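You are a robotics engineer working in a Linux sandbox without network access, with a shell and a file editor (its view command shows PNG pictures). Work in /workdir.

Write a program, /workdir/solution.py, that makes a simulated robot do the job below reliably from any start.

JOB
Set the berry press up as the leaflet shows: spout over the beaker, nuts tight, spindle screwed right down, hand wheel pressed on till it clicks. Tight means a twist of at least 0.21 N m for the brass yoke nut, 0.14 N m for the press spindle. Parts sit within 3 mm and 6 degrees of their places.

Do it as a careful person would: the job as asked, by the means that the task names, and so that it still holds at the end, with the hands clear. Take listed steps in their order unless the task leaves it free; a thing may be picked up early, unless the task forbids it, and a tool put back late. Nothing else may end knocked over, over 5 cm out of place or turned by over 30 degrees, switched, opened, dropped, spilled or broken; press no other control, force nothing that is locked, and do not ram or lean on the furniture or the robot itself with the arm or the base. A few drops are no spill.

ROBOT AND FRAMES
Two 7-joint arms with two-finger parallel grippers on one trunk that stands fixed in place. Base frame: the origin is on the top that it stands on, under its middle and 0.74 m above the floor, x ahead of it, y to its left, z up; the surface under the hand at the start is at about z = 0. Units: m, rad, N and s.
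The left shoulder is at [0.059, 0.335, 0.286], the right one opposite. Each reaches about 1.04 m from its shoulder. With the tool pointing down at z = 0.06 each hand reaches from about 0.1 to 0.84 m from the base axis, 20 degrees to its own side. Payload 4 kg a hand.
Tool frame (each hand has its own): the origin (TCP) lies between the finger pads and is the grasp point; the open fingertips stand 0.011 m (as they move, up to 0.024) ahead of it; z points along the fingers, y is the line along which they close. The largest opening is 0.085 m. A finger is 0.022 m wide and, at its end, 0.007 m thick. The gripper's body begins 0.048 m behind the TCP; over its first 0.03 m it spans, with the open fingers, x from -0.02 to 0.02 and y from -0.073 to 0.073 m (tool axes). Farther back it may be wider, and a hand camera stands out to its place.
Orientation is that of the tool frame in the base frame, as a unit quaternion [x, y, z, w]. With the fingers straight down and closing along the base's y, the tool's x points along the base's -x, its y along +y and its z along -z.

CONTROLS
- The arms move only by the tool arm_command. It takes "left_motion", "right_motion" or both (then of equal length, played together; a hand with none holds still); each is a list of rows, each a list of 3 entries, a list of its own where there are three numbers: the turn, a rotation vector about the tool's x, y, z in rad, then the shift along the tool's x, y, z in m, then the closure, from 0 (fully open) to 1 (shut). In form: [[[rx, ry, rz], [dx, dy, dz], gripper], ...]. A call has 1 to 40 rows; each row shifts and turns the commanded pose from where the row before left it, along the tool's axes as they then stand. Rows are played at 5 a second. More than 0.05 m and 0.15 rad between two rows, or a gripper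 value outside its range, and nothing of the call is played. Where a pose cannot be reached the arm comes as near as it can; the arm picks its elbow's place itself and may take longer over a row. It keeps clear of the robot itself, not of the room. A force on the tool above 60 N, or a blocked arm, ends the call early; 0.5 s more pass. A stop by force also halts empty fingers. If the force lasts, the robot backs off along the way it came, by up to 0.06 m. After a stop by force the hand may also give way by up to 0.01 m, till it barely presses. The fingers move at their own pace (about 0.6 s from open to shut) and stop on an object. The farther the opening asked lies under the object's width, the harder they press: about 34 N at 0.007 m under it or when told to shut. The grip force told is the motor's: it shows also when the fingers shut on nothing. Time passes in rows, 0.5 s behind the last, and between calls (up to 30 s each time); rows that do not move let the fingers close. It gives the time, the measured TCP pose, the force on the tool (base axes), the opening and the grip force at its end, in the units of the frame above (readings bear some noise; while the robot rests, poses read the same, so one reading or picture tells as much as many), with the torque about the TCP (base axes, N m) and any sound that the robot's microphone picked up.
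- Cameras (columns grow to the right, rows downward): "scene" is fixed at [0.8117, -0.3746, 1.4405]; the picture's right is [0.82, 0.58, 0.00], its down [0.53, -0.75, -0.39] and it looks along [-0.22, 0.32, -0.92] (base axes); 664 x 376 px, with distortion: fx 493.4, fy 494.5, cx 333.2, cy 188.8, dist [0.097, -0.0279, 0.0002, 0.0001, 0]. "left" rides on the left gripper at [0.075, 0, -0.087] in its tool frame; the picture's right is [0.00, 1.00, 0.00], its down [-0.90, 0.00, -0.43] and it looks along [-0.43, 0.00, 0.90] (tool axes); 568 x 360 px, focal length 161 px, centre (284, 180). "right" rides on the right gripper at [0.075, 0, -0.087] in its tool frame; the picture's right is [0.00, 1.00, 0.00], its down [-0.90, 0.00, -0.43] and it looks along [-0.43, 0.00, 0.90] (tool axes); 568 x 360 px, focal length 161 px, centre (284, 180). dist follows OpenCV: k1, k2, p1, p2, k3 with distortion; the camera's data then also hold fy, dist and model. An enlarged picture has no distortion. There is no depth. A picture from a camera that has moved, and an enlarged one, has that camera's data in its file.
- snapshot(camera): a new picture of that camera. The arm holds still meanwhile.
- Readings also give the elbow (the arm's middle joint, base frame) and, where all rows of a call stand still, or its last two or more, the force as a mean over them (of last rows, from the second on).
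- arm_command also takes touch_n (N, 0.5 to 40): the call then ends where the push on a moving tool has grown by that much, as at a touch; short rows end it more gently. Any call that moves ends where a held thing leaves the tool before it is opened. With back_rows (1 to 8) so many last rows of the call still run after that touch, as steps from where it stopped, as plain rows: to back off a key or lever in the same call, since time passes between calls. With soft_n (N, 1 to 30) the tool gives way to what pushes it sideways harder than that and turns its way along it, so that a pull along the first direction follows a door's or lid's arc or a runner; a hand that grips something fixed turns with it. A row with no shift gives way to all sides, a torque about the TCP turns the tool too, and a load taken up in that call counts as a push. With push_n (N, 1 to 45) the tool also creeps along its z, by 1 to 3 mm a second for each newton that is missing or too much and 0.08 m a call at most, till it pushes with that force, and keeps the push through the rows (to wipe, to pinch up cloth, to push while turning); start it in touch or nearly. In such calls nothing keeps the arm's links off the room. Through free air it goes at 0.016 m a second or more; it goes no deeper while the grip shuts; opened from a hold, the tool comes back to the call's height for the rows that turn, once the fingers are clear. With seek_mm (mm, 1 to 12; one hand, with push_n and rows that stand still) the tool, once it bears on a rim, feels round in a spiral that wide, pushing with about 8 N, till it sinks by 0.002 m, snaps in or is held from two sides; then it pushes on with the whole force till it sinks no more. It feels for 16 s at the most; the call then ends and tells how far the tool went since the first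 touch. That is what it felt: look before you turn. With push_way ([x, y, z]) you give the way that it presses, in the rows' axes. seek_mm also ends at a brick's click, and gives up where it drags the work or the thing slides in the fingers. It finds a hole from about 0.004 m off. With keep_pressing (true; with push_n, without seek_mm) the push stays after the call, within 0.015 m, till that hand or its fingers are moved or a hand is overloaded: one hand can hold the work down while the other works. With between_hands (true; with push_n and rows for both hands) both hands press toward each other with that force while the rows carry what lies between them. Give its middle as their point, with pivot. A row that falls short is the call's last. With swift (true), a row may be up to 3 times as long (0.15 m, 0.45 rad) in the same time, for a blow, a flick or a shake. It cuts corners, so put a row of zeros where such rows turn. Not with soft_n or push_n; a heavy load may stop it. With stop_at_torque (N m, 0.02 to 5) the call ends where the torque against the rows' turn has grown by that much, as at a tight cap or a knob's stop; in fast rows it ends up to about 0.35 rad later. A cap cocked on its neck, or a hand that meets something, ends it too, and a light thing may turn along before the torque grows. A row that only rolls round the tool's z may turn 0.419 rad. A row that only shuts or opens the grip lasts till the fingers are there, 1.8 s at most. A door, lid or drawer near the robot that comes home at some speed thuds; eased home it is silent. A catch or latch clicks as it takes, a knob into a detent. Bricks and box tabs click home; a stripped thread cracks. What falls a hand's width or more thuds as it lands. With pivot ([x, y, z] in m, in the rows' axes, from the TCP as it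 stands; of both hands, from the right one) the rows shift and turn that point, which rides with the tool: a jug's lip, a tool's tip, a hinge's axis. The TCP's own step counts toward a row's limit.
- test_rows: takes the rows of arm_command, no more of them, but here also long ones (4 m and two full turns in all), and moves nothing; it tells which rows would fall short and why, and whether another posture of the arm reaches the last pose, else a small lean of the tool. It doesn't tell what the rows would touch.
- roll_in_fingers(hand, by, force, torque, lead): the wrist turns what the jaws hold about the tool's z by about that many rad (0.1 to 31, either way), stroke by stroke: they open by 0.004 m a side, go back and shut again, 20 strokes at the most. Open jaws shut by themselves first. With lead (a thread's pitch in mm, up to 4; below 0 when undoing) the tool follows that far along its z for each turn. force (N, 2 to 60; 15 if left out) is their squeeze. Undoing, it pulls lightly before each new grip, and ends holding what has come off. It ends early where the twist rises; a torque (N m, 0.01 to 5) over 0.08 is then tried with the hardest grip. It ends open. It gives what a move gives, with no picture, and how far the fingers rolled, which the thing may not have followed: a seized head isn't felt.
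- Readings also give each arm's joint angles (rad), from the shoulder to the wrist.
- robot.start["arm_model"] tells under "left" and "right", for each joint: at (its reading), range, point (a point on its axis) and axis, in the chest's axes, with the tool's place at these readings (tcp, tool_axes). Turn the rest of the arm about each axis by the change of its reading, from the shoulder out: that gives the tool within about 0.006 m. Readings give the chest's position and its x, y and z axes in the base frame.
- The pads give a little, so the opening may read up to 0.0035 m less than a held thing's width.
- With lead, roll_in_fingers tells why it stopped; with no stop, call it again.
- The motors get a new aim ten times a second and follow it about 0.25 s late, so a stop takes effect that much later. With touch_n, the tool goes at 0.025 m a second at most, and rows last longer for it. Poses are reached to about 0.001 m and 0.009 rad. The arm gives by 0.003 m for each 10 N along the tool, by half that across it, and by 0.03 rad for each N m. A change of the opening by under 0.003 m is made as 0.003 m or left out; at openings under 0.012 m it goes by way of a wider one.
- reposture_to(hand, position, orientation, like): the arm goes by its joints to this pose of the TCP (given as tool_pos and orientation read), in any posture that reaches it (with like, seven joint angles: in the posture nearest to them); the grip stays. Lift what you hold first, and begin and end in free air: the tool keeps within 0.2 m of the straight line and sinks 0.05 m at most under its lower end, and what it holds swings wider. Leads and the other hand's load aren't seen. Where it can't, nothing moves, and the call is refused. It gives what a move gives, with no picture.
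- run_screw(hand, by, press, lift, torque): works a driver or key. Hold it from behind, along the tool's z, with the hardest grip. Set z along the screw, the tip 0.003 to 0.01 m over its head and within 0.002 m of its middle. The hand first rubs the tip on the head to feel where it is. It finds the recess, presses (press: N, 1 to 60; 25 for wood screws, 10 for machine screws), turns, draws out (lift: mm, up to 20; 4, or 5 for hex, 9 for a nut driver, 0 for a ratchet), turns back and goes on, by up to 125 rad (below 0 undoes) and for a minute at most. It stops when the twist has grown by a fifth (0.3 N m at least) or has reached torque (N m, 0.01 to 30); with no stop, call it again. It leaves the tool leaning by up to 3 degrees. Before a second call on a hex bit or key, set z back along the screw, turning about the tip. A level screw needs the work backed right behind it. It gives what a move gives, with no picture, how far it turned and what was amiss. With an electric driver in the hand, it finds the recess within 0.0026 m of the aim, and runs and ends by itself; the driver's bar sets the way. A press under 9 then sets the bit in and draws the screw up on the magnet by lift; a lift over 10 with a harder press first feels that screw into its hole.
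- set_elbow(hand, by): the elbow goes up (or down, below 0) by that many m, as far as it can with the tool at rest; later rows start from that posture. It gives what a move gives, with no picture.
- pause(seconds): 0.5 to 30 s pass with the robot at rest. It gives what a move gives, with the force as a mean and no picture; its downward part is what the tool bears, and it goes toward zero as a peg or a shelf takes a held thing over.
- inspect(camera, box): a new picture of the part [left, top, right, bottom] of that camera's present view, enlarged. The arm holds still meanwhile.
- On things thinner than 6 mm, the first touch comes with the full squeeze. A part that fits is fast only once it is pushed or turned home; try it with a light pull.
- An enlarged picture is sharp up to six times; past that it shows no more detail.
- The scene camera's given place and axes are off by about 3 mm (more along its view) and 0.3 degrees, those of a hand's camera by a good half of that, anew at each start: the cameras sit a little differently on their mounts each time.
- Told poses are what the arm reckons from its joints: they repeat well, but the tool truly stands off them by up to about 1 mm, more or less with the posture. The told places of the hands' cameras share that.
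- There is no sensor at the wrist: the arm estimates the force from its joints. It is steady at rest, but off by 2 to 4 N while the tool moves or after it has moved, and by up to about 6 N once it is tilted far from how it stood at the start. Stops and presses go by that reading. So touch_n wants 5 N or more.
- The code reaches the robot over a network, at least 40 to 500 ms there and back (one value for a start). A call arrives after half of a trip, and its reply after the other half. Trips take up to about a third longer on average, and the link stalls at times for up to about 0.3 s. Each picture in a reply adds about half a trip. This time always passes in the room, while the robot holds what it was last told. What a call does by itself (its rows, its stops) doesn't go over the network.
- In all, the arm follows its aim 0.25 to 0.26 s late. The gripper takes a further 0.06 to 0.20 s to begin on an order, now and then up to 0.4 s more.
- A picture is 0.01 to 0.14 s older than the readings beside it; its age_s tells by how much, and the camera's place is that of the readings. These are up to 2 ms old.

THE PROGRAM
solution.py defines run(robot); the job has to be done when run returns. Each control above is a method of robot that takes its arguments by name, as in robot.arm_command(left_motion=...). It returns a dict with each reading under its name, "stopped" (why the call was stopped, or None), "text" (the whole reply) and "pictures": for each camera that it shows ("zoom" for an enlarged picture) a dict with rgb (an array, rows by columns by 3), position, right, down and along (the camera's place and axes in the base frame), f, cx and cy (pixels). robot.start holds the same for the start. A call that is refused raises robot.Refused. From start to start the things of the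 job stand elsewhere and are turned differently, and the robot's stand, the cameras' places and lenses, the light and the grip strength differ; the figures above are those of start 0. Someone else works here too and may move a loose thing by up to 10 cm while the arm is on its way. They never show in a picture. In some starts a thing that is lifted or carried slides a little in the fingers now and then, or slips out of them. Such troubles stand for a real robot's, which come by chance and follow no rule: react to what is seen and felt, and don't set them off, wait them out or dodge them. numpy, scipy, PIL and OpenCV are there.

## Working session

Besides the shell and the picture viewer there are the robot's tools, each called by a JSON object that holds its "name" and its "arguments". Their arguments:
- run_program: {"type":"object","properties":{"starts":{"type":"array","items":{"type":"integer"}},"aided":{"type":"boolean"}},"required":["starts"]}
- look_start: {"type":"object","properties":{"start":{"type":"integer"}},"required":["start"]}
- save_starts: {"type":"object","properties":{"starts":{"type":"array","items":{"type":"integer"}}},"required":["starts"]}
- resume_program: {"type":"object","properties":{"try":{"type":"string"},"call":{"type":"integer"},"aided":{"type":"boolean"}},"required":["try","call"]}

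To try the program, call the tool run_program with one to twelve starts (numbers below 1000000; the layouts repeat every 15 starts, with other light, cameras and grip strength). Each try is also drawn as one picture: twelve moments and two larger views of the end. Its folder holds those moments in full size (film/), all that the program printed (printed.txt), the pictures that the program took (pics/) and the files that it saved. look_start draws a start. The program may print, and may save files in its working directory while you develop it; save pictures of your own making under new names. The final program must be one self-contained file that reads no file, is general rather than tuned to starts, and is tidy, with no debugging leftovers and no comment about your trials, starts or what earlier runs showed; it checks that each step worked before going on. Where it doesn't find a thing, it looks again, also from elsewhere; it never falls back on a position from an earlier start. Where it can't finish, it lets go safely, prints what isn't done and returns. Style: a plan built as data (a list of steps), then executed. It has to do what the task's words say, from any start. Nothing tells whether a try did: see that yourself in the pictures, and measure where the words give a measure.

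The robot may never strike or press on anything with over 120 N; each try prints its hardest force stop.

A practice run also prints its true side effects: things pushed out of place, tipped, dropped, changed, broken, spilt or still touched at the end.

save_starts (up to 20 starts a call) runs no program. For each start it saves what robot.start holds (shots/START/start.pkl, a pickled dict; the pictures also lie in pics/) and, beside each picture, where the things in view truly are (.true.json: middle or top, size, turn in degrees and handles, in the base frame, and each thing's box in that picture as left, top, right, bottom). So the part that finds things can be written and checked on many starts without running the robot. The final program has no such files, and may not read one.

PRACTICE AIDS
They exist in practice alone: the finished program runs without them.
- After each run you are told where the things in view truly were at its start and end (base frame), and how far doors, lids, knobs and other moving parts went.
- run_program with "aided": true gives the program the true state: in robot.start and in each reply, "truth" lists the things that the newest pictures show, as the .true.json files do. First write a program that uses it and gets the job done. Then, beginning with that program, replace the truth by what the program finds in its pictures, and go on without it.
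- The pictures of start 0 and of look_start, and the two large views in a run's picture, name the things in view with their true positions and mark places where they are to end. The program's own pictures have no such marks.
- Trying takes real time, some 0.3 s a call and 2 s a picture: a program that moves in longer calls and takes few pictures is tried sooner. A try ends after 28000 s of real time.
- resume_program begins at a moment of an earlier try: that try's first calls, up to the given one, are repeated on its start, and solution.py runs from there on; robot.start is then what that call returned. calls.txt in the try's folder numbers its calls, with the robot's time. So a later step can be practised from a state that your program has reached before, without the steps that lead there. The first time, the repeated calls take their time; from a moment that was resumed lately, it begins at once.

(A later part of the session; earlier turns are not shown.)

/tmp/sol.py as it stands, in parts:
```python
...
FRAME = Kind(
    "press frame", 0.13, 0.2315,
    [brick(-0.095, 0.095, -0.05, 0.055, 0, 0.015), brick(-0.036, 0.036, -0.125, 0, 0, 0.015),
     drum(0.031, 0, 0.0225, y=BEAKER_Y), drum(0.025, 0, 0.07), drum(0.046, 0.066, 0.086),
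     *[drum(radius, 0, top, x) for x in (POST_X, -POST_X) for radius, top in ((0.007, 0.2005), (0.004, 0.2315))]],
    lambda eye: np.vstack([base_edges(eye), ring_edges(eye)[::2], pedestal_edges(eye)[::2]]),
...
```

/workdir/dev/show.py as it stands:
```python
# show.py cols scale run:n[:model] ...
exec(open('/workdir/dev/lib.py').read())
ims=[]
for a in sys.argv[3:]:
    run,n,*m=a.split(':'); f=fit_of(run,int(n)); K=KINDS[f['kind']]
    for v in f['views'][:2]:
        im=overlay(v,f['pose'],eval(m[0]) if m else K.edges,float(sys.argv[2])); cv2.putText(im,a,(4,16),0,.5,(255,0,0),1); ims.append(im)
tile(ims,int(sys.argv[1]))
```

{"name": "run_program", "arguments": {"starts": [46,47,48,49,50,51,52,53,54,55,56,57], "aided": true}}

```text
start 46: the program ran to its end; ended at 1532 s after 638 calls; force stops 0; side effects: none; picture: runs/023_start46/film.png
truly, at the start (base frame, m): berry press frame middle [0.486, 0.031, 0.116], turned -177.0 degrees; juice beaker middle [0.567, -0.13, 0.028], turned 42.0 degrees; juice pan middle [0.18, -0.139, 0.016], turned -36.0 degrees; currant basket middle [0.517, -0.233, 0.038], turned 87.0 degrees; press plate middle [0.681, -0.274, 0.014], turned 3.0 degrees; pressure block middle [0.741, -0.153, 0.015], turned -91.0 degrees; press yoke middle [0.161, 0.125, 0.011], turned -8.0 degrees; brass yoke nut middle [0.372, -0.122, 0.009], turned -55.0 degrees; brass yoke nut middle [0.334, 0.037, 0.009], turned -179.0 degrees; press spindle middle [0.728, 0.094, 0.015], turned 176.0 degrees; black hand wheel middle [0.918, 0.1, 0.014], turned -165.0 degrees; press leaflet middle [0.51, 0.308, 0.133], turned 0.0 degrees; spindle holder middle [0.728, 0.041, 0.02], turned 25.0 degrees
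truly, at the end (base frame, m): berry press frame middle [0.471, 0.068, 0.116], turned -155.0 degrees; juice beaker middle [0.448, 0.116, 0.042], turned 112.0 degrees; juice pan middle [0.481, 0.049, 0.094], turned -158.0 degrees; currant basket middle [0.486, 0.037, 0.127], turned 116.0 degrees; press plate middle [0.485, 0.038, 0.153], turned 81.0 degrees; pressure block middle [0.486, 0.038, 0.166], turned -47.0 degrees; press yoke middle [0.485, 0.036, 0.211], turned 25.0 degrees; brass yoke nut middle [0.416, 0.003, 0.224], turned -39.0 degrees; brass yoke nut middle [0.557, 0.069, 0.224], turned 93.0 degrees; press spindle middle [0.485, 0.036, 0.231], turned -43.0 degrees; black hand wheel middle [0.485, 0.036, 0.276], turned -176.0 degrees; press leaflet middle [0.51, 0.308, 0.133], turned 0.0 degrees
10   the spindle is not where it was seen
10   the place for the spindle is not where it was
10   the place for the spindle is not where it was
10   the spindle is not where it was seen
10   the spindle is not where it was seen

start 47: the program ran to its end; ended at 1123 s after 416 calls; force stops 0; side effects: none; picture: runs/023_start47/film.png
truly, at the start (base frame, m): berry press frame middle [0.464, 0.054, 0.116], turned -174.0 degrees; juice beaker middle [0.714, 0.082, 0.028], turned -34.0 degrees; juice pan middle [0.859, -0.075, 0.016], turned -172.0 degrees; currant basket middle [0.384, 0.222, 0.038], turned 111.0 degrees; press plate middle [0.068, 0.106, 0.014], turned -86.0 degrees; pressure block middle [0.175, 0.025, 0.015], turned -43.0 degrees; press yoke middle [0.58, -0.116, 0.011], turned 2.0 degrees; brass yoke nut middle [0.634, 0.106, 0.009], turned 5.0 degrees; brass yoke nut middle [0.667, 0.008, 0.009], turned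 60.0 degrees; press spindle middle [0.261, -0.006, 0.011], turned 150.0 degrees; black hand wheel middle [0.162, -0.189, 0.014], turned 83.0 degrees; press leaflet middle [0.498, -0.3, 0.133], turned -179.0 degrees; spindle holder middle [0.32, -0.1, 0.02], turned 180.0 degrees
truly, at the end (base frame, m): berry press frame middle [0.464, 0.054, 0.116], turned -174.0 degrees; juice beaker middle [0.459, 0.107, 0.042], turned -89.0 degrees; juice pan middle [0.466, 0.032, 0.094], turned -176.0 degrees; currant basket middle [0.467, 0.019, 0.127], turned 57.0 degrees; press plate middle [0.468, 0.02, 0.153], turned -81.0 degrees; pressure block middle [0.469, 0.02, 0.166], turned -84.0 degrees; press yoke middle [0.466, 0.019, 0.211], turned 6.0 degrees; brass yoke nut middle [0.39, 0.012, 0.224], turned -43.0 degrees; brass yoke nut middle [0.545, 0.027, 0.224], turned 57.0 degrees; press spindle middle [0.466, 0.019, 0.231], turned 128.0 degrees; black hand wheel middle [0.466, 0.019, 0.276], turned 118.0 degrees; press leaflet middle [0.498, -0.3, 0.133], turned -179.0 degrees; spindle holder middle [0.32, -0.1, 0.02], turned 180.0 degrees
1   the juice pan is not where it was seen

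start 48: the program ran to its end; ended at 1124 s after 406 calls; force stops 0; side effects: none; picture: runs/023_start48/film.png
truly, at the start (base frame, m): berry press frame middle [0.59, 0.015, 0.116], turned 180.0 degrees; juice beaker middle [0.817, 0.038, 0.028], turned -162.0 degrees; juice pan middle [0.938, -0.008, 0.016], turned -11.0 degrees; currant basket middle [0.373, 0.063, 0.038], turned -84.0 degrees; press plate middle [0.501, 0.185, 0.014], turned 106.0 degrees; pressure block middle [0.28, 0.121, 0.015], turned 76.0 degrees; press yoke middle [0.597, -0.157, 0.011], turned -160.0 degrees; brass yoke nut middle [0.722, 0.092, 0.009], turned 6.0 degrees; brass yoke nut middle [0.761, -0.136, 0.009], turned 107.0 degrees; press spindle middle [0.385, -0.159, 0.011], turned 94.0 degrees; black hand wheel middle [0.266, -0.188, 0.014], turned 91.0 degrees; press leaflet middle [0.59, -0.321, 0.133], turned 179.0 degrees; spindle holder middle [0.42, -0.1, 0.02], turned 180.0 degrees
truly, at the end (base frame, m): berry press frame middle [0.59, 0.015, 0.116], turned -180.0 degrees; juice beaker middle [0.59, 0.069, 0.042], turned 153.0 degrees; juice pan middle [0.59, -0.007, 0.094], turned 178.0 degrees; currant basket middle [0.59, -0.02, 0.127], turned -129.0 degrees; press plate middle [0.59, -0.021, 0.153], turned 91.0 degrees; pressure block middle [0.59, -0.02, 0.166], turned 46.0 degrees; press yoke middle [0.59, -0.02, 0.211], turned -180.0 degrees; brass yoke nut middle [0.668, -0.02, 0.224], turned -18.0 degrees; brass yoke nut middle [0.512, -0.02, 0.224], turned 82.0 degrees; press spindle middle [0.59, -0.02, 0.231], turned 50.0 degrees; black hand wheel middle [0.59, -0.02, 0.276], turned 136.0 degrees; press leaflet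 middle [0.59, -0.321, 0.133], turned 179.0 degrees; spindle holder middle [0.42, -0.1, 0.02], turned 180.0 degrees

start 49: the program ran to its end; ended at 1085 s after 393 calls; force stops 0; side effects: none; picture: runs/023_start49/film.png
truly, at the start (base frame, m): berry press frame middle [0.427, -0.058, 0.116], turned -101.0 degrees; juice beaker middle [0.205, -0.002, 0.028], turned -65.0 degrees; juice pan middle [0.354, 0.276, 0.016], turned -102.0 degrees; currant basket middle [0.189, -0.197, 0.038], turned -137.0 degrees; press plate middle [0.212, -0.347, 0.014], turned -143.0 degrees; pressure block middle [0.393, -0.366, 0.015], turned -90.0 degrees; press yoke middle [0.603, 0.257, 0.011], turned 117.0 degrees; brass yoke nut middle [0.289, 0.041, 0.009], turned 95.0 degrees; brass yoke nut middle [0.443, 0.122, 0.009], turned -39.0 degrees; press spindle middle [0.488, -0.263, 0.015], turned -44.0 degrees; black hand wheel middle [0.534, -0.4, 0.014], turned -83.0 degrees; spindle holder middle [0.45, -0.23, 0.02], turned -90.0 degrees; press leaflet middle [0.669, -0.093, 0.133], turned -88.0 degrees
truly, at the end (base frame, m): berry press frame middle [0.427, -0.058, 0.116], turned -101.0 degrees; juice beaker middle [0.375, -0.048, 0.042], turned -15.0 degrees; juice pan middle [0.448, -0.061, 0.094], turned -103.0 degrees; currant basket middle [0.462, -0.065, 0.127], turned -149.0 degrees; press plate middle [0.461, -0.064, 0.153], turned -124.0 degrees; pressure block middle [0.461, -0.064, 0.166], turned -56.0 degrees; press yoke middle [0.462, -0.065, 0.211], turned 79.0 degrees; brass yoke nut middle [0.476, 0.012, 0.224], turned 74.0 degrees; brass yoke nut middle [0.447, -0.141, 0.224], turned -90.0 degrees; press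 spindle middle [0.462, -0.065, 0.231], turned -110.0 degrees; black hand wheel middle [0.462, -0.065, 0.276], turned -33.0 degrees

start 50: the program ran to its end; ended at 1342 s after 515 calls; force stops 0; side effects: none; picture: runs/023_start50/film.png
truly, at the start (base frame, m): berry press frame middle [0.49, -0.045, 0.116], turned -3.0 degrees; juice beaker middle [0.387, -0.198, 0.028], turned 132.0 degrees; juice pan middle [0.217, 0.038, 0.016], turned 175.0 degrees; currant basket middle [0.718, -0.102, 0.038], turned -85.0 degrees; press plate middle [0.749, -0.224, 0.014], turned -144.0 degrees; pressure block middle [0.556, 0.12, 0.015], turned 71.0 degrees; press yoke middle [0.275, 0.151, 0.011], turned -3.0 degrees; brass yoke nut middle [0.342, 0.002, 0.009], turned 111.0 degrees; brass yoke nut middle [0.411, 0.121, 0.009], turned 71.0 degrees; press spindle middle [0.716, -0.011, 0.01], turned -95.0 degrees; black hand wheel middle [0.796, 0.124, 0.014], turned -162.0 degrees; press leaflet middle [0.44, 0.311, 0.133], turned 2.0 degrees; spindle holder middle [0.68, 0.1, 0.02], turned 0.0 degrees
truly, at the end (base frame, m): berry press frame middle [0.49, -0.044, 0.116], turned -3.0 degrees; juice beaker middle [0.487, -0.097, 0.042], turned 114.0 degrees; juice pan middle [0.492, -0.022, 0.094], turned 1.0 degrees; currant basket middle [0.492, -0.009, 0.127], turned -133.0 degrees; press plate middle [0.492, -0.01, 0.153], turned -117.0 degrees; pressure block middle [0.492, -0.009, 0.166], turned 38.0 degrees; press yoke middle [0.491, -0.01, 0.211], turned -3.0 degrees; brass yoke nut middle [0.569, -0.013, 0.224], turned -36.0 degrees; brass yoke nut middle [0.414, -0.006, 0.224], turned 28.0 degrees; press spindle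 middle [0.491, -0.01, 0.231], turned 72.0 degrees; black hand wheel middle [0.491, -0.01, 0.276], turned 179.0 degrees; press leaflet middle [0.44, 0.311, 0.133], turned 2.0 degrees
10   the fingers missed the spindle
10   the left arm was stopped on its way: stopped in row 22 (left hand): the arm was blocked; the commanded pose is now the measured one
10   the fingers missed the spindle

start 51: the program ran to its end; ended at 370 s after 214 calls; force stops 2, the hardest at 60 N; side effects: berry block on the floor; berry base is still touched; picture: runs/023_start51/film.png
truly, at the start (base frame, m): berry press frame middle [0.499, 0.01, 0.116], turned -171.0 degrees; juice beaker middle [0.459, -0.217, 0.028], turned -113.0 degrees; juice pan middle [0.21, -0.119, 0.016], turned -96.0 degrees; currant basket middle [0.717, -0.016, 0.038], turned -66.0 degrees; press plate middle [0.615, -0.161, 0.014], turned -25.0 degrees; pressure block middle [0.836, -0.107, 0.015], turned -35.0 degrees; press yoke middle [0.229, 0.196, 0.011], turned -70.0 degrees; brass yoke nut middle [0.344, 0.016, 0.009], turned -152.0 degrees; brass yoke nut middle [0.344, -0.056, 0.009], turned -149.0 degrees; press spindle middle [0.744, 0.174, 0.011], turned -75.0 degrees; black hand wheel middle [0.879, 0.068, 0.014], turned -59.0 degrees; press leaflet middle [0.524, 0.316, 0.133], turned 0.0 degrees; spindle holder middle [0.68, 0.1, 0.02], turned 0.0 degrees
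truly, at the end (base frame, m): berry press frame middle [0.52, -0.029, 0.116], turned -146.0 degrees; juice beaker middle [0.49, 0.015, 0.042], turned -14.0 degrees; juice pan middle [0.534, -0.047, 0.094], turned -153.0 degrees; currant basket middle [0.539, -0.059, 0.127], turned -20.0 degrees; press plate middle [0.54, -0.059, 0.153], turned 8.0 degrees; pressure block middle [0.617, -0.307, 0.019], turned -170.0 degrees; press yoke middle [0.229, 0.196, 0.011], turned -70.0 degrees; brass yoke nut middle [0.344, 0.016, 0.009], turned -152.0 degrees; brass yoke nut middle [0.344, -0.056, 0.009], turned -149.0 degrees; press spindle middle [0.744, 0.174, 0.011], turned -75.0 degrees; black hand wheel middle [0.879, 0.068, 0.014], turned -59.0 degrees; press leaflet middle [0.524, 0.316, 0.133], turned 0.0 degrees; spindle holder middle [0.68, 0.1, 0.02], turned 0.0 degrees
4   the pressure block is not where it was seen
4   the place for the pressure block is not where it was
4 stopped: the right arm was stopped on its way: stopped in row 15 (right hand): the force on the tool passed its limit at 60 N (the readings are from after the stop); the commanded pose is now the measured one
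4 could not bring the hands clear: the right arm was stopped on its way: stopped in row 4 (right hand): the force on the tool passed its limit at 60 N (the readings are from after the stop); the commanded pose is now the measured one

start 52: the program ran to its end; ended at 755 s after 311 calls; force stops 0; side effects: none; picture: runs/023_start52/film.png
truly, at the start (base frame, m): berry press frame middle [0.515, -0.11, 0.116], turned 95.0 degrees; juice beaker middle [0.287, -0.109, 0.028], turned 149.0 degrees; juice pan middle [0.137, -0.042, 0.016], turned 166.0 degrees; currant basket middle [0.477, 0.099, 0.038], turned 46.0 degrees; press plate middle [0.75, -0.201, 0.014], turned -157.0 degrees; pressure block middle [0.82, -0.098, 0.015], turned -67.0 degrees; press yoke middle [0.308, 0.152, 0.011], turned 0.0 degrees; brass yoke nut middle [0.362, 0.097, 0.009], turned -81.0 degrees; brass yoke nut middle [0.255, 0.018, 0.009], turned 165.0 degrees; press spindle middle [0.725, 0.06, 0.017], turned 169.0 degrees; black hand wheel middle [0.909, 0.059, 0.014], turned 93.0 degrees; press leaflet middle [0.543, 0.3, 0.133], turned 3.0 degrees; spindle holder middle [0.707, 0.026, 0.02], turned 15.0 degrees
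truly, at the end (base frame, m): berry press frame middle [0.515, -0.11, 0.116], turned 95.0 degrees; juice beaker middle [0.568, -0.105, 0.042], turned 124.0 degrees; juice pan middle [0.493, -0.112, 0.094], turned 92.0 degrees; currant basket middle [0.48, -0.113, 0.127], turned 5.0 degrees; press plate middle [0.48, -0.113, 0.153], turned -137.0 degrees; pressure block middle [0.48, -0.112, 0.166], turned -47.0 degrees; press yoke middle [0.48, -0.113, 0.211], turned -85.0 degrees; brass yoke nut middle [0.474, -0.035, 0.224], turned -133.0 degrees; brass yoke nut middle [0.255, 0.018, 0.009], turned 165.0 degrees; press spindle middle [0.725, 0.06, 0.017], turned 169.0 degrees; black hand wheel middle [0.909, 0.059, 0.014], turned 93.0 degrees; press leaflet middle [0.543, 0.3, 0.133], turned 3.0 degrees
7   the nut did not come tight
7   the nut did not come tight
7   the nut did not come tight
7   the nut did not come tight
7   the nut did not come tight
7   the nut did not come tight
7 stopped: the nut did not come tight

start 53: the program ran to its end; ended at 1358 s after 542 calls; force stops 0; side effects: none; picture: runs/023_start53/film.png
truly, at the start (base frame, m): berry press frame middle [0.512, -0.052, 0.116], turned -3.0 degrees; juice beaker middle [0.665, 0.175, 0.028], turned 68.0 degrees; juice pan middle [0.884, 0.048, 0.016], turned -10.0 degrees; currant basket middle [0.332, 0.156, 0.038], turned 54.0 degrees; press plate middle [0.308, 0.027, 0.014], turned -92.0 degrees; pressure block middle [0.15, -0.019, 0.015], turned -10.0 degrees; press yoke middle [0.752, -0.128, 0.011], turned 180.0 degrees; brass yoke nut middle [0.647, 0.091, 0.009], turned -84.0 degrees; brass yoke nut middle [0.727, -0.065, 0.009], turned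 64.0 degrees; press spindle middle [0.323, -0.044, 0.01], turned -57.0 degrees; black hand wheel middle [0.174, -0.135, 0.014], turned 14.0 degrees; press leaflet middle [0.478, -0.296, 0.133], turned 174.0 degrees; spindle holder middle [0.32, -0.1, 0.02], turned -180.0 degrees
truly, at the end (base frame, m): berry press frame middle [0.512, -0.051, 0.116], turned -3.0 degrees; juice beaker middle [0.51, -0.104, 0.042], turned 6.0 degrees; juice pan middle [0.514, -0.03, 0.094], turned 2.0 degrees; currant basket middle [0.513, -0.017, 0.127], turned 4.0 degrees; press plate middle [0.513, -0.016, 0.153], turned -122.0 degrees; pressure block middle [0.514, -0.016, 0.166], turned 17.0 degrees; press yoke middle [0.513, -0.016, 0.211], turned 177.0 degrees; brass yoke nut middle [0.435, -0.013, 0.224], turned -110.0 degrees; brass yoke nut middle [0.591, -0.02, 0.224], turned 23.0 degrees; press spindle middle [0.513, -0.016, 0.231], turned 124.0 degrees; black hand wheel middle [0.513, -0.016, 0.276], turned 55.0 degrees; press leaflet middle [0.478, -0.296, 0.133], turned 174.0 degrees; spindle holder middle [0.32, -0.1, 0.02], turned -180.0 degrees
1   the left arm was stopped on its way: stopped in row 14 (left hand): the held thing left the tool; the commanded pose is now the measured one
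1   the juice pan is not where it was seen
7   the nut is not where it was put
7   the nut is not where it was put

start 54: the program ran to its end; ended at 1120 s after 496 calls; force stops 0; side effects: none; picture: runs/023_start54/film.png
truly, at the start (base frame, m): berry press frame middle [0.342, -0.076, 0.116], turned -92.0 degrees; juice beaker middle [0.185, 0.008, 0.028], turned 154.0 degrees; juice pan middle [0.271, 0.279, 0.016], turned -21.0 degrees; currant basket middle [0.15, -0.107, 0.038], turned -94.0 degrees; press plate middle [0.316, -0.253, 0.014], turned 83.0 degrees; pressure block middle [0.47, -0.344, 0.015], turned 136.0 degrees; press yoke middle [0.463, 0.255, 0.011], turned -100.0 degrees; brass yoke nut middle [0.321, 0.141, 0.009], turned 103.0 degrees; brass yoke nut middle [0.382, 0.098, 0.009], turned -164.0 degrees; press spindle middle [0.503, -0.183, 0.015], turned 75.0 degrees; black hand wheel middle [0.616, -0.369, 0.014], turned -44.0 degrees; spindle holder middle [0.45, -0.23, 0.02], turned -90.0 degrees; press leaflet middle [0.664, -0.07, 0.133], turned -89.0 degrees
truly, at the end (base frame, m): berry press frame middle [0.342, -0.076, 0.116], turned -92.0 degrees; juice beaker middle [0.289, -0.074, 0.042], turned -148.0 degrees; juice pan middle [0.365, -0.075, 0.094], turned -95.0 degrees; currant basket middle [0.378, -0.077, 0.127], turned -96.0 degrees; press plate middle [0.378, -0.077, 0.153], turned 97.0 degrees; pressure block middle [0.378, -0.076, 0.166], turned 165.0 degrees; press yoke middle [0.377, -0.078, 0.211], turned 88.0 degrees; brass yoke nut middle [0.375, -0.155, 0.224], turned 17.0 degrees; brass yoke nut middle [0.379, 0.001, 0.224], turned 169.0 degrees; press spindle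 middle [0.502, -0.182, 0.015], turned 90.0 degrees; black hand wheel middle [0.616, -0.369, 0.014], turned -44.0 degrees
1   the juice pan is not where it was seen
1   the right arm was stopped on its way: stopped in row 5 (right hand): the held thing left the tool; the commanded pose is now the measured one
1   the juice pan is not where it was seen
10   the right arm was stopped on its way: stopped in row 6 (right hand): the held thing left the tool; the commanded pose is now the measured one
10   the spindle is not where it was seen
10   the spindle is not where it was seen
10   the spindle is not where it was seen
10   the spindle is not where it was seen
10   the spindle is not where it was seen
10 stopped: the spindle is not where it was seen

start 55: the program ran to its end; ended at 1139 s after 408 calls; force stops 0; side effects: none; picture: runs/023_start55/film.png
truly, at the start (base frame, m): berry press frame middle [0.514, -0.025, 0.116], turned 4.0 degrees; juice beaker middle [0.349, -0.14, 0.028], turned -137.0 degrees; juice pan middle [0.221, -0.022, 0.016], turned 86.0 degrees; currant basket middle [0.618, -0.205, 0.038], turned -20.0 degrees; press plate middle [0.774, -0.167, 0.014], turned 32.0 degrees; pressure block middle [0.53, 0.133, 0.015], turned 95.0 degrees; press yoke middle [0.219, 0.109, 0.011], turned 2.0 degrees; brass yoke nut middle [0.485, -0.163, 0.009], turned -136.0 degrees; brass yoke nut middle [0.371, -0.055, 0.009], turned 167.0 degrees; press spindle middle [0.673, 0.061, 0.015], turned -47.0 degrees; black hand wheel middle [0.925, 0.043, 0.014], turned -74.0 degrees; press leaflet middle [0.462, 0.296, 0.133], turned 1.0 degrees; spindle holder middle [0.713, 0.112, 0.02], turned -32.0 degrees
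truly, at the end (base frame, m): berry press frame middle [0.514, -0.025, 0.116], turned 4.0 degrees; juice beaker middle [0.519, -0.078, 0.042], turned -148.0 degrees; juice pan middle [0.513, -0.003, 0.094], turned 8.0 degrees; currant basket middle [0.512, 0.01, 0.127], turned -15.0 degrees; press plate middle [0.512, 0.01, 0.153], turned 50.0 degrees; pressure block middle [0.512, 0.01, 0.166], turned 84.0 degrees; press yoke middle [0.511, 0.009, 0.211], turned 3.0 degrees; brass yoke nut middle [0.59, 0.015, 0.224], turned -81.0 degrees; brass yoke nut middle [0.434, 0.005, 0.224], turned 176.0 degrees; press spindle middle [0.511, 0.009, 0.231], turned -73.0 degrees; black hand wheel middle [0.511, 0.009, 0.276], turned -100.0 degrees; press leaflet middle [0.462, 0.296, 0.133], turned 1.0 degrees

start 56: the program ran to its end; ended at 434 s after 229 calls; force stops 0; side effects: none; picture: runs/023_start56/film.png
truly, at the start (base frame, m): berry press frame middle [0.587, 0.118, 0.116], turned -90.0 degrees; juice beaker middle [0.776, 0.212, 0.028], turned 15.0 degrees; juice pan middle [0.854, 0.01, 0.016], turned -73.0 degrees; currant basket middle [0.326, 0.092, 0.038], turned -174.0 degrees; press plate middle [0.163, 0.169, 0.014], turned 144.0 degrees; pressure block middle [0.155, -0.003, 0.015], turned 170.0 degrees; press yoke middle [0.665, -0.13, 0.011], turned -3.0 degrees; brass yoke nut middle [0.728, 0.087, 0.009], turned 65.0 degrees; brass yoke nut middle [0.646, -0.038, 0.009], turned 124.0 degrees; press spindle middle [0.461, 0.005, 0.011], turned -6.0 degrees; black hand wheel middle [0.193, -0.105, 0.014], turned -20.0 degrees; spindle holder middle [0.37, -0.1, 0.02], turned 180.0 degrees; press leaflet middle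 [0.506, -0.321, 0.133], turned 180.0 degrees
truly, at the end (base frame, m): berry press frame middle [0.587, 0.118, 0.116], turned -90.0 degrees; juice beaker middle [0.534, 0.119, 0.042], turned 15.0 degrees; juice pan middle [0.854, 0.01, 0.016], turned -73.0 degrees; currant basket middle [0.326, 0.092, 0.038], turned -174.0 degrees; press plate middle [0.163, 0.169, 0.014], turned 144.0 degrees; pressure block middle [0.155, -0.003, 0.015], turned 170.0 degrees; press yoke middle [0.665, -0.13, 0.011], turned -3.0 degrees; brass yoke nut middle [0.728, 0.087, 0.009], turned 65.0 degrees; brass yoke nut middle [0.646, -0.038, 0.009], turned 124.0 degrees; press spindle middle [0.461, 0.005, 0.011], turned -6.0 degrees; black hand wheel middle [0.193, -0.105, 0.014], turned -20.0 degrees; press leaflet middle [0.506, -0.321, 0.133], turned 180.0 degrees; spindle holder middle [0.37, -0.1, 0.02], turned 180.0 degrees
1   the juice pan is not where it was seen
1   the juice pan is not where it was seen
1   the juice pan is not where it was seen
1   the juice pan is not where it was seen
1   the juice pan is not where it was seen
1   no hand can bring the juice pan to its place
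1 stopped: no hand can bring the juice pan to its place

start 57: the program ran to its end; ended at 596 s after 259 calls; force stops 0; side effects: none; picture: runs/023_start57/film.png
truly, at the start (base frame, m): berry press frame middle [0.352, -0.144, 0.116], turned -39.0 degrees; juice beaker middle [0.167, -0.268, 0.028], turned 127.0 degrees; juice pan middle [0.105, 0.126, 0.016], turned -50.0 degrees; currant basket middle [0.503, -0.321, 0.038], turned -67.0 degrees; press plate middle [0.621, -0.483, 0.014], turned -53.0 degrees; pressure block middle [0.348, -0.378, 0.015], turned -94.0 degrees; press yoke middle [0.355, 0.261, 0.011], turned 77.0 degrees; brass yoke nut middle [0.18, -0.16, 0.009], turned -137.0 degrees; brass yoke nut middle [0.448, -0.016, 0.009], turned 117.0 degrees; press spindle middle [0.628, -0.181, 0.011], turned 169.0 degrees; black hand wheel middle [0.71, -0.346, 0.014], turned -125.0 degrees; press leaflet middle [0.612, 0.036, 0.133], turned -46.0 degrees; spindle holder middle [0.552, -0.198, 0.02], turned -45.0 degrees
truly, at the end (base frame, m): berry press frame middle [0.353, -0.144, 0.116], turned -39.0 degrees; juice beaker middle [0.32, -0.185, 0.042], turned 28.0 degrees; juice pan middle [0.366, -0.126, 0.094], turned -42.0 degrees; currant basket middle [0.375, -0.116, 0.127], turned -61.0 degrees; press plate middle [0.376, -0.115, 0.153], turned -1.0 degrees; pressure block middle [0.377, -0.115, 0.166], turned -43.0 degrees; press yoke middle [0.375, -0.116, 0.211], turned 141.0 degrees; brass yoke nut middle [0.18, -0.16, 0.009], turned -137.0 degrees; brass yoke nut middle [0.435, -0.165, 0.224], turned 99.0 degrees; press spindle middle [0.628, -0.181, 0.011], turned 169.0 degrees; black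 hand wheel middle [0.71, -0.346, 0.014], turned -125.0 degrees; press leaflet middle [0.612, 0.036, 0.133], turned -46.0 degrees; spindle holder middle [0.552, -0.198, 0.02], turned -45.0 degrees
1   the juice pan is not where it was seen
7   the nut did not come tight
7 stopped: the right arm has no free route
7 could not bring the hands clear: the right arm has no free route
```

```bash
cd /workdir
c() { cut -c1-170 | grep -v "sank\|File \|~~~\|\^^^\|^$\|raise \|^    "; }; sed -n '/STEP 4/,$p' runs/023_start51/log.txt | grep -v "^\[.*\]      " | c
```

```text
[156  275.4] STEP 4 set the block on the plate (real 451)
[158  279.7] take pressure block right cost 0.73 grasp [ 0.831  -0.1063  0.0405 -0.     -0.3491  0.2618] goal [ 0.4999 -0.0264  0.1915 -0.     -0.3491  0.6755]
[161  284.4]   fit31 locate pressure block s=1.00 moved [-1.  -0.4 -0.3] 0.0deg err [-1.   1.6 -0.1] tilt 0.0/0
[163  286.9]   fit32 locate pressure block s=0.50 moved [ 1.1 -3.7  0.1] 0.0deg err [24.1 86.9 -0.1] tilt 0.0/0
[163  286.9] PRINT   the pressure block is not where it was seen
<run_path>.Lost: the pressure block is not where it was seen
[193  327.2]   fit33 shift_frame press frame s=0.27 moved [-5.  -3.5  0. ] 3.0deg err [-279.8  155.8   -0.3] yaw -139.3 tilt 0.0/0
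[193  327.2] survey 34 wall [0.524 0.446] -1.1
[193  327.2] take pressure block right cost 0.64 grasp [ 0.8095 -0.1967  0.0397 -0.     -0.1745  0.2618] goal [ 0.1914  0.186   0.1907 -0.     -0.1745  1.1301]
[196  339.2]   fit35 locate pressure block s=0.95 moved [-0.7  1.  -0.6] 0.0deg err [-0.7  1.  -0.4] tilt 0.0/0
[198  341.7]   fit36 locate pressure block s=0.97 moved [ 0.1 -0.1 -0.4] 0.0deg err [-0.6  0.8 -0.8] tilt 0.0/0
[204  354.2]   held 0.0380 F [ 0.2  0.1 -2.3]
[207  360.8]   fit37 peek press frame s=0.33 moved [-7.1  6.9 -0.1] 0.2deg err [-287.   162.7   -0.3] yaw -139.4 tilt 0.0/0
[210  363.4]   fit38 peek press frame s=0.43 moved [ 0.  -4.5  0.1] 0.1deg err [-279.8  151.3   -0.2] yaw -139.3 tilt 0.0/0
[210  363.4] PRINT   the place for the pressure block is not where it was
<run_path>.Lost: the place for the pressure block is not where it was
[212  363.4]   said arm_command r stops so far: 1, the hardest at 60 N | stopped in row 15 (right hand): the force on the tool passed its limit at 60 N (the readings are 
[212  367.7] PRINT stopped: the right arm was stopped on its way: stopped in row 15 (right hand): the force on the tool passed its limit at 60 N (the readings are from af
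[214  367.7]   said arm_command r heard: thud | stops so far: 2, the hardest at 60 N | stopped in row 4 (right hand): the force on the tool passed its limit at 60 N (the 
[214  370.1] PRINT could not bring the hands clear: the right arm was stopped on its way: stopped in row 4 (right hand): the force on the tool passed its limit at 60 N (t
[214  370.1] PRINT NOT done: set the block on the plate
[214  370.1] PRINT NOT done: set the yoke on the posts
[214  370.1] PRINT NOT done: start the first nut
[214  370.1] PRINT NOT done: tighten the first nut
[214  370.1] PRINT NOT done: start the second nut
[214  370.1] PRINT NOT done: tighten the second nut
[214  370.1] PRINT NOT done: stand the spindle in the yoke
[214  370.1] PRINT NOT done: screw the spindle right down
[214  370.1] PRINT NOT done: set the hand wheel on the spindle
[214  370.1] PRINT NOT done: press the hand wheel on till it clicks
[214  370.1] END (real 577)
```

```bash
cd /workdir && c() { cut -c1-150 | grep -v "sank\|File \|~~~\|\^^^\|^$\|raise \|^    "; }; sed -n '/STEP 6/,$p' runs/023_start52/log.txt | grep -v "^\[.*\]      " | c | grep -v "locate\|load nut"| head -18; echo;  sed -n '/STEP 6/,$p' runs/023_start57/log.txt | grep -v "^\[.*\]      " | c | grep -v "locate\|load nut" | head -16
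```

```text
[191  324.3] STEP 6 start the first nut (real 508)
[193  328.5] take nut right cost 0.17 grasp [ 0.361   0.096   0.0279 -0.     -0.      1.0472] goal [ 0.4736 -0.0365  0.2514 -0.     -0.      0.603 ]
[204  347.6]   held 0.0297 F [-0.7 -0.8 -0.8]
[207  350.8]   fit42 peek press frame s=0.94 moved [0.8 1.7 0.1] 0.0deg err [ 0.5  0.3 -0.1] yaw -0.4 tilt 0.0/0
[216  359.1]   said arm_command r stopped in row 10 (right hand): TOUCH F [-1.2, 0.0, -1.0] z 0.2527
[216  362.1]   let go at z 0.2249 F [-1.2  0.  -1. ]
[219  366.1]   fit45 check_seat nut s=0.87 moved [0.  0.2 0.6] 0.0deg err [0.4 0.5 0.6] tilt 0.0/0
[219  366.1] PRINT done: start the first nut
[219  366.1] STEP 7 tighten the first nut (real 564)
[222  368.6]   fit46 stand_over nut s=0.82 moved [-0.   0.2  0.7] 0.0deg err [0.4 0.7 0.7] tilt 0.0/0
[228  376.8]   said roll_in_fingers r fingers rolled: 15.359 | strokes: 6 F [-0.5, -1.0, -0.7] z 0.2484
[229  439.0]   said roll_in_fingers r fingers rolled: 13.265 | strokes: 5 F [-0.7, -1.2, -2.0] z 0.2469
[230  500.2]   said roll_in_fingers r fingers rolled: 8.762 | strokes: 5 | stopped: the twist at the wrist rose to the torque asked for F [-1.0, -0.8,
[232  558.0] PRINT   the nut did not come tight
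[232  558.0] TROUBLE Traceback (most recent call last):
<run_path>.Trouble: the nut did not come tight
[239  569.8]   fit47 stand_over nut s=0.84 moved [-0.7 -2.8 -0.3] 0.0deg err [-0.2 -2.1  2.8] tilt 0.0/0
[245  577.9]   said roll_in_fingers l fingers rolled: 0.297 | strokes: 2 | stopped: the twist at the wrist rose to the torque asked for F [1.1, -1.2, 

[213  345.4] STEP 6 start the first nut (real 548)
[215  348.8] take nut right cost 0.26 grasp [ 0.449  -0.016   0.0279 -0.     -0.      0.2618] goal [ 0.4365 -0.1653  0.2514 -0.     -0.      0.3743]
[226  367.3]   held 0.0299 F [-0.3 -0.4 -1.9]
[229  371.7]   fit46 peek press frame s=0.91 moved [-0.9  0.2 -0. ] 0.0deg err [ 0.8  0.2 -0.3] yaw 0.4 tilt 0.0/0
[238  378.9]   said arm_command r stopped in row 10 (right hand): TOUCH F [-1.2, 0.2, 0.3] z 0.2524
[238  381.6]   let go at z 0.2246 F [-1.2  0.2  0.3]
[241  385.4]   fit49 check_seat nut s=0.85 moved [0.3 0.1 0.5] 0.0deg err [0.9 0.1 0.5] tilt 0.0/0
[241  385.4] PRINT done: start the first nut
[241  385.4] STEP 7 tighten the first nut (real 603)
[244  387.7]   fit50 stand_over nut s=0.84 moved [ 0.2 -0.2  0.5] 0.0deg err [ 1.  -0.1  0.5] tilt 0.0/0
[250  394.9]   said roll_in_fingers r fingers rolled: 16.406 | strokes: 6 F [0.2, -0.6, -1.0] z 0.2494
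[251  463.8]   said roll_in_fingers r fingers rolled: 12.566 | strokes: 5 F [-0.3, 1.2, -0.4] z 0.2482
[252  526.0]   said roll_in_fingers r fingers rolled: 9.111 | strokes: 5 | stopped: the twist at the wrist rose to the torque asked for F [-1.7, 0.2, 
[254  586.7] PRINT   the nut did not come tight
[254  586.7] TROUBLE Traceback (most recent call last):
<run_path>.Trouble: the nut did not come tight
```

```bash
cd /workdir && c() { cut -c1-150 | grep -v "sank\|File \|~~~\|\^^^\|^$\|raise \|^    \|PRINT\|TROUBLE\|peek\|STEP\|run_path"| grep -v "^\[.*\]      " | sed 's/^\[[ 0-9.]*\] *//; s/juice pan/pan/; s/ok=True//'; }; for s in 50 55 52; do echo == $s; sed -n '/STEP 1 /,/STEP 2 /p' runs/023_start$s/log.txt | c; done; for s in 47 53 54 56 57; do echo == $s; sed -n '/STEP 1 /,/STEP 2 /p' runs/023_start$s/log.txt | c | grep "locate\|said\|held" | head -7; done
```

```text
== 50
take pan right cost 0.72 grasp [ 0.2103 -0.0288  0.0374 -0.     -0.      3.0538] goal [ 0.4936  0.0449  0.1156 -0.     -0.     -0.0
fit10 locate pan s=0.69 moved [ 0.  -1.7  0.8] 1.7deg err [-0.4 -0.8  0.1] yaw -1.7 tilt 0.0/0
fit11 locate pan s=0.79 moved [-0.   0.1 -0.6] 0.3deg err [-0.3 -0.7 -0.5] yaw -2.1 tilt 0.0/0
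held 0.0040 F [-1.9  0.8 -2.7]
fit13 load pan  open 0.0040 off [ 1.4 -0.6  0.3] [ 0.  -0.9  0.6] err [-0.2 -0.2  0.3] yaw -3.4 tilt 1.2/1
fit14 load pan  open 0.0040 off [ 1.5 -0.6  0.5] [ 0.1 -0.8  0.6] err [-0.1 -0.2 -0.1] yaw -3.9 tilt 0.2/1
let go at z 0.0779 F [-1.1  0.8  3.5]
fit15 check_seat pan s=0.91 moved [0.  0.5 0.8] 2.1deg err [ 0.9 -0.   0.3] yaw -1.7 tilt 0.0/0
== 55
take pan right cost 0.54 grasp [ 0.1543 -0.0156  0.041  -0.      0.0524  1.4888] goal [ 0.5101  0.0641  0.1161 -0.      0.0524  0.0
fit10 locate pan s=0.91 moved [-1.3 -0.1 -1.2] 1.3deg err [-0.3 -0.3  1.1] yaw -2.0 tilt 0.0/0
fit11 locate pan s=0.76 moved [ 0.1  0.2 -0.6] 0.5deg err [-0.2 -0.3  0.6] yaw -2.5 tilt 0.0/0
held 0.0040 F [ 0.8 -0.7 -2.3]
fit13 load pan  open 0.0040 off [ 1.6 -0.1  3. ] [ 0.7  2.4 -0.1] err [-0.2 -0.9 -2.2] yaw -4.6 tilt 2.8/1
fit14 load pan  open 0.0040 off [ 1.6 -0.1  3. ] [ 0.6  2.6 -0.2] err [ 0.3 -1.2 -1.8] yaw -4.4 tilt 0.2/3
let go at z 0.0771 F [ 0.9 -0.1  2.9]
fit15 check_seat pan s=0.85 moved [-0.7  0.2  1.4] 2.2deg err [ 1.1 -0.2  0.9] yaw -2.3 tilt 0.0/0
== 52
take pan left cost 0.80 grasp [ 0.123  -0.1063  0.0365 -0.      0.0524 -0.2323] goal [ 0.4272 -0.1175  0.1161 -0.      0.0524 -1.48
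fit10 locate pan s=0.90 moved [-0.  -3.   2.8] 0.2deg err [ 0.7 -0.9  0.7] yaw 0.9 tilt 0.0/0
fit11 locate pan s=0.76 moved [-0.1 -0.  -0.5] 0.8deg err [ 0.4 -0.9  0.3] yaw 1.7 tilt 0.0/0
held 0.0040 F [-0.1 -1.  -4.5]
fit13 load pan  open 0.0040 off [0.8 0.4 0.2] [ 0.  -0.5  0.1] err [ 0.7  0.4 -0.8] yaw 3.6 tilt 0.5/0
fit14 load pan  open 0.0040 off [0.6 0.4 0.1] [-0.  -0.4  0.4] err [ 0.5  0.1 -0.5] yaw 3.3 tilt 0.2/0
said arm_command l stopped in row 10 (left hand): TOUCH F [1.7, 0.3, -1.2] z 0.1162
let go at z 0.0780 F [ 1.7  0.3 -1.2]
fit15 check_seat pan s=0.88 moved [-1.1 -0.7  1.1] 1.0deg err [-0.4 -0.7  0.6] yaw 1.5 tilt 0.0/0
== 47
fit10 locate pan s=1.00 moved [-0.1  0.1 -0.5] 1.1deg err [0.7 0.6 1.1] yaw -0.3 tilt 0.0/0
fit11 locate pan s=0.12 moved [4.4 4.4 0.1] 19.3deg err [ 53.6 -78.3   1.2] yaw -18.7 tilt 0.0/0
fit15 locate pan s=1.00 moved [0.7 0.5 0.1] 1.0deg err [-0.  -0.2  1.6] yaw -0.3 tilt 0.0/0
fit16 locate pan s=0.92 moved [ 0.2 -0.3 -0.6] 0.4deg err [ 0.  -0.5  1. ] yaw 0.1 tilt 0.0/0
held 0.0042 F [ 0.4 -1.7 -3.9]
== 53
fit10 locate pan s=0.98 moved [ 2.5  1.3 -1.6] 0.2deg err [ 0.  -0.4  1.2] yaw 0.7 tilt 0.0/0
fit11 locate pan s=0.90 moved [ 0.  -0.1 -1.3] 0.5deg err [-0.1 -0.4 -0. ] yaw 0.2 tilt 0.0/0
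held 0.0044 F [-2.4  1.9 -4.1]
said arm_command l stopped in row 11 (left hand): TOUCH F [-2.6, 0.6, -2.0] z 0.0394
fit13 locate pan s=0.91 moved [0.4 1.8 1.2] 2.4deg err [-0.2  0.3  0.7] yaw -1.4 tilt 0.0/0
fit14 locate pan s=0.88 moved [ 0.2 -0.  -0.5] 0.5deg err [-0.1  0.3  0.2] yaw -1.9 tilt 0.0/0
held 0.0037 F [-0.3  0.1 -3.4]
== 54
fit10 locate pan s=0.69 moved [ 0.3 -0.2  1.1] 1.5deg err [0.3 0.  0.8] yaw -2.9 tilt 0.0/0
fit11 locate pan s=0.15 moved [-6.4 -3.8  0.2] 2.4deg err [58.4 18.5  1. ] yaw -19.3 tilt 0.0/0
fit15 locate pan s=0.57 moved [2.5 2.8 0.4] 1.0deg err [ 2.7  3.9 -2.2] yaw -0.8 tilt 0.0/0
fit16 locate pan s=0.96 moved [-2.2 -2.9  2.6] 1.3deg err [0.8 1.  0.4] yaw 0.5 tilt 0.0/0
held 0.0041 F [-0.9  0.4 -2.3]
said arm_command r stopped in row 5 (right hand): the held thing left the tool F [-0.6, 0.1, 0.5] z 0.1556
fit17 locate pan s=0.20 moved [-3.   0.4  0.5] 177.1deg err [ 12.3 -63.5 116.4] yaw -169.4 tilt 0.2/0
== 56
fit10 locate pan s=0.40 moved [ 2.1 -4.1 -0.9] 2.0deg err [ 3.8 -2.8 -4.4] yaw -0.2 tilt 0.0/0
fit14 locate pan s=0.96 moved [-0.7 -1.8  3.1] 1.9deg err [ 0.5 -1.   1.7] yaw -0.6 tilt 0.0/0
fit15 locate pan s=0.20 moved [ 0.1 -0.5 -0.3] 179.7deg err [26.5  6.   1.4] yaw 179.0 tilt 0.0/0
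fit19 locate pan s=0.19 moved [-0.9 -0.1  1.2] 178.8deg err [26.   8.6  0.6] yaw -179.9 tilt 0.0/0
fit23 locate pan s=0.65 moved [-1.5 -1.8  1.8] 1.1deg err [-0.4 -0.7  0.1] yaw 0.1 tilt 0.0/0
fit24 locate pan s=0.33 moved [0.6 0.3 0.8] 179.7deg err [26.   7.4  0.8] yaw 179.8 tilt 0.0/0
fit28 locate pan s=0.47 moved [13.  -5.6 -0.3] 9.4deg err [-8.8 -7.9 -3.7] yaw -3.7 tilt 0.0/0
== 57
fit10 locate pan s=0.47 moved [-0.3 10.1 -1. ] 3.3deg err [ 1.4 10.6 -3.4] yaw 1.3 tilt 0.0/0
fit14 locate pan s=0.99 moved [-1.6  2.4  2.5] 4.4deg err [0.7 0.4 1.1] yaw 1.8 tilt 0.0/0
fit15 locate pan s=0.72 moved [ 0.1 -0.1 -0.3] 0.5deg err [0.9 0.2 0.8] yaw 2.4 tilt 0.0/0
held 0.0040 F [-0.3  1.  -2.4]
said arm_command r stopped in row 10 (right hand): TOUCH F [1.0, 0.8, -2.0] z 0.1167
```

```bash
cd /workdir && python3 dev/show.py 3 1 023_start50:11 023_start50:14 023_start50:15 023_start55:11 023_start55:14 023_start56:10 023_start56:15 023_start56:28 023_start57:10
```

```text
(no output)
```

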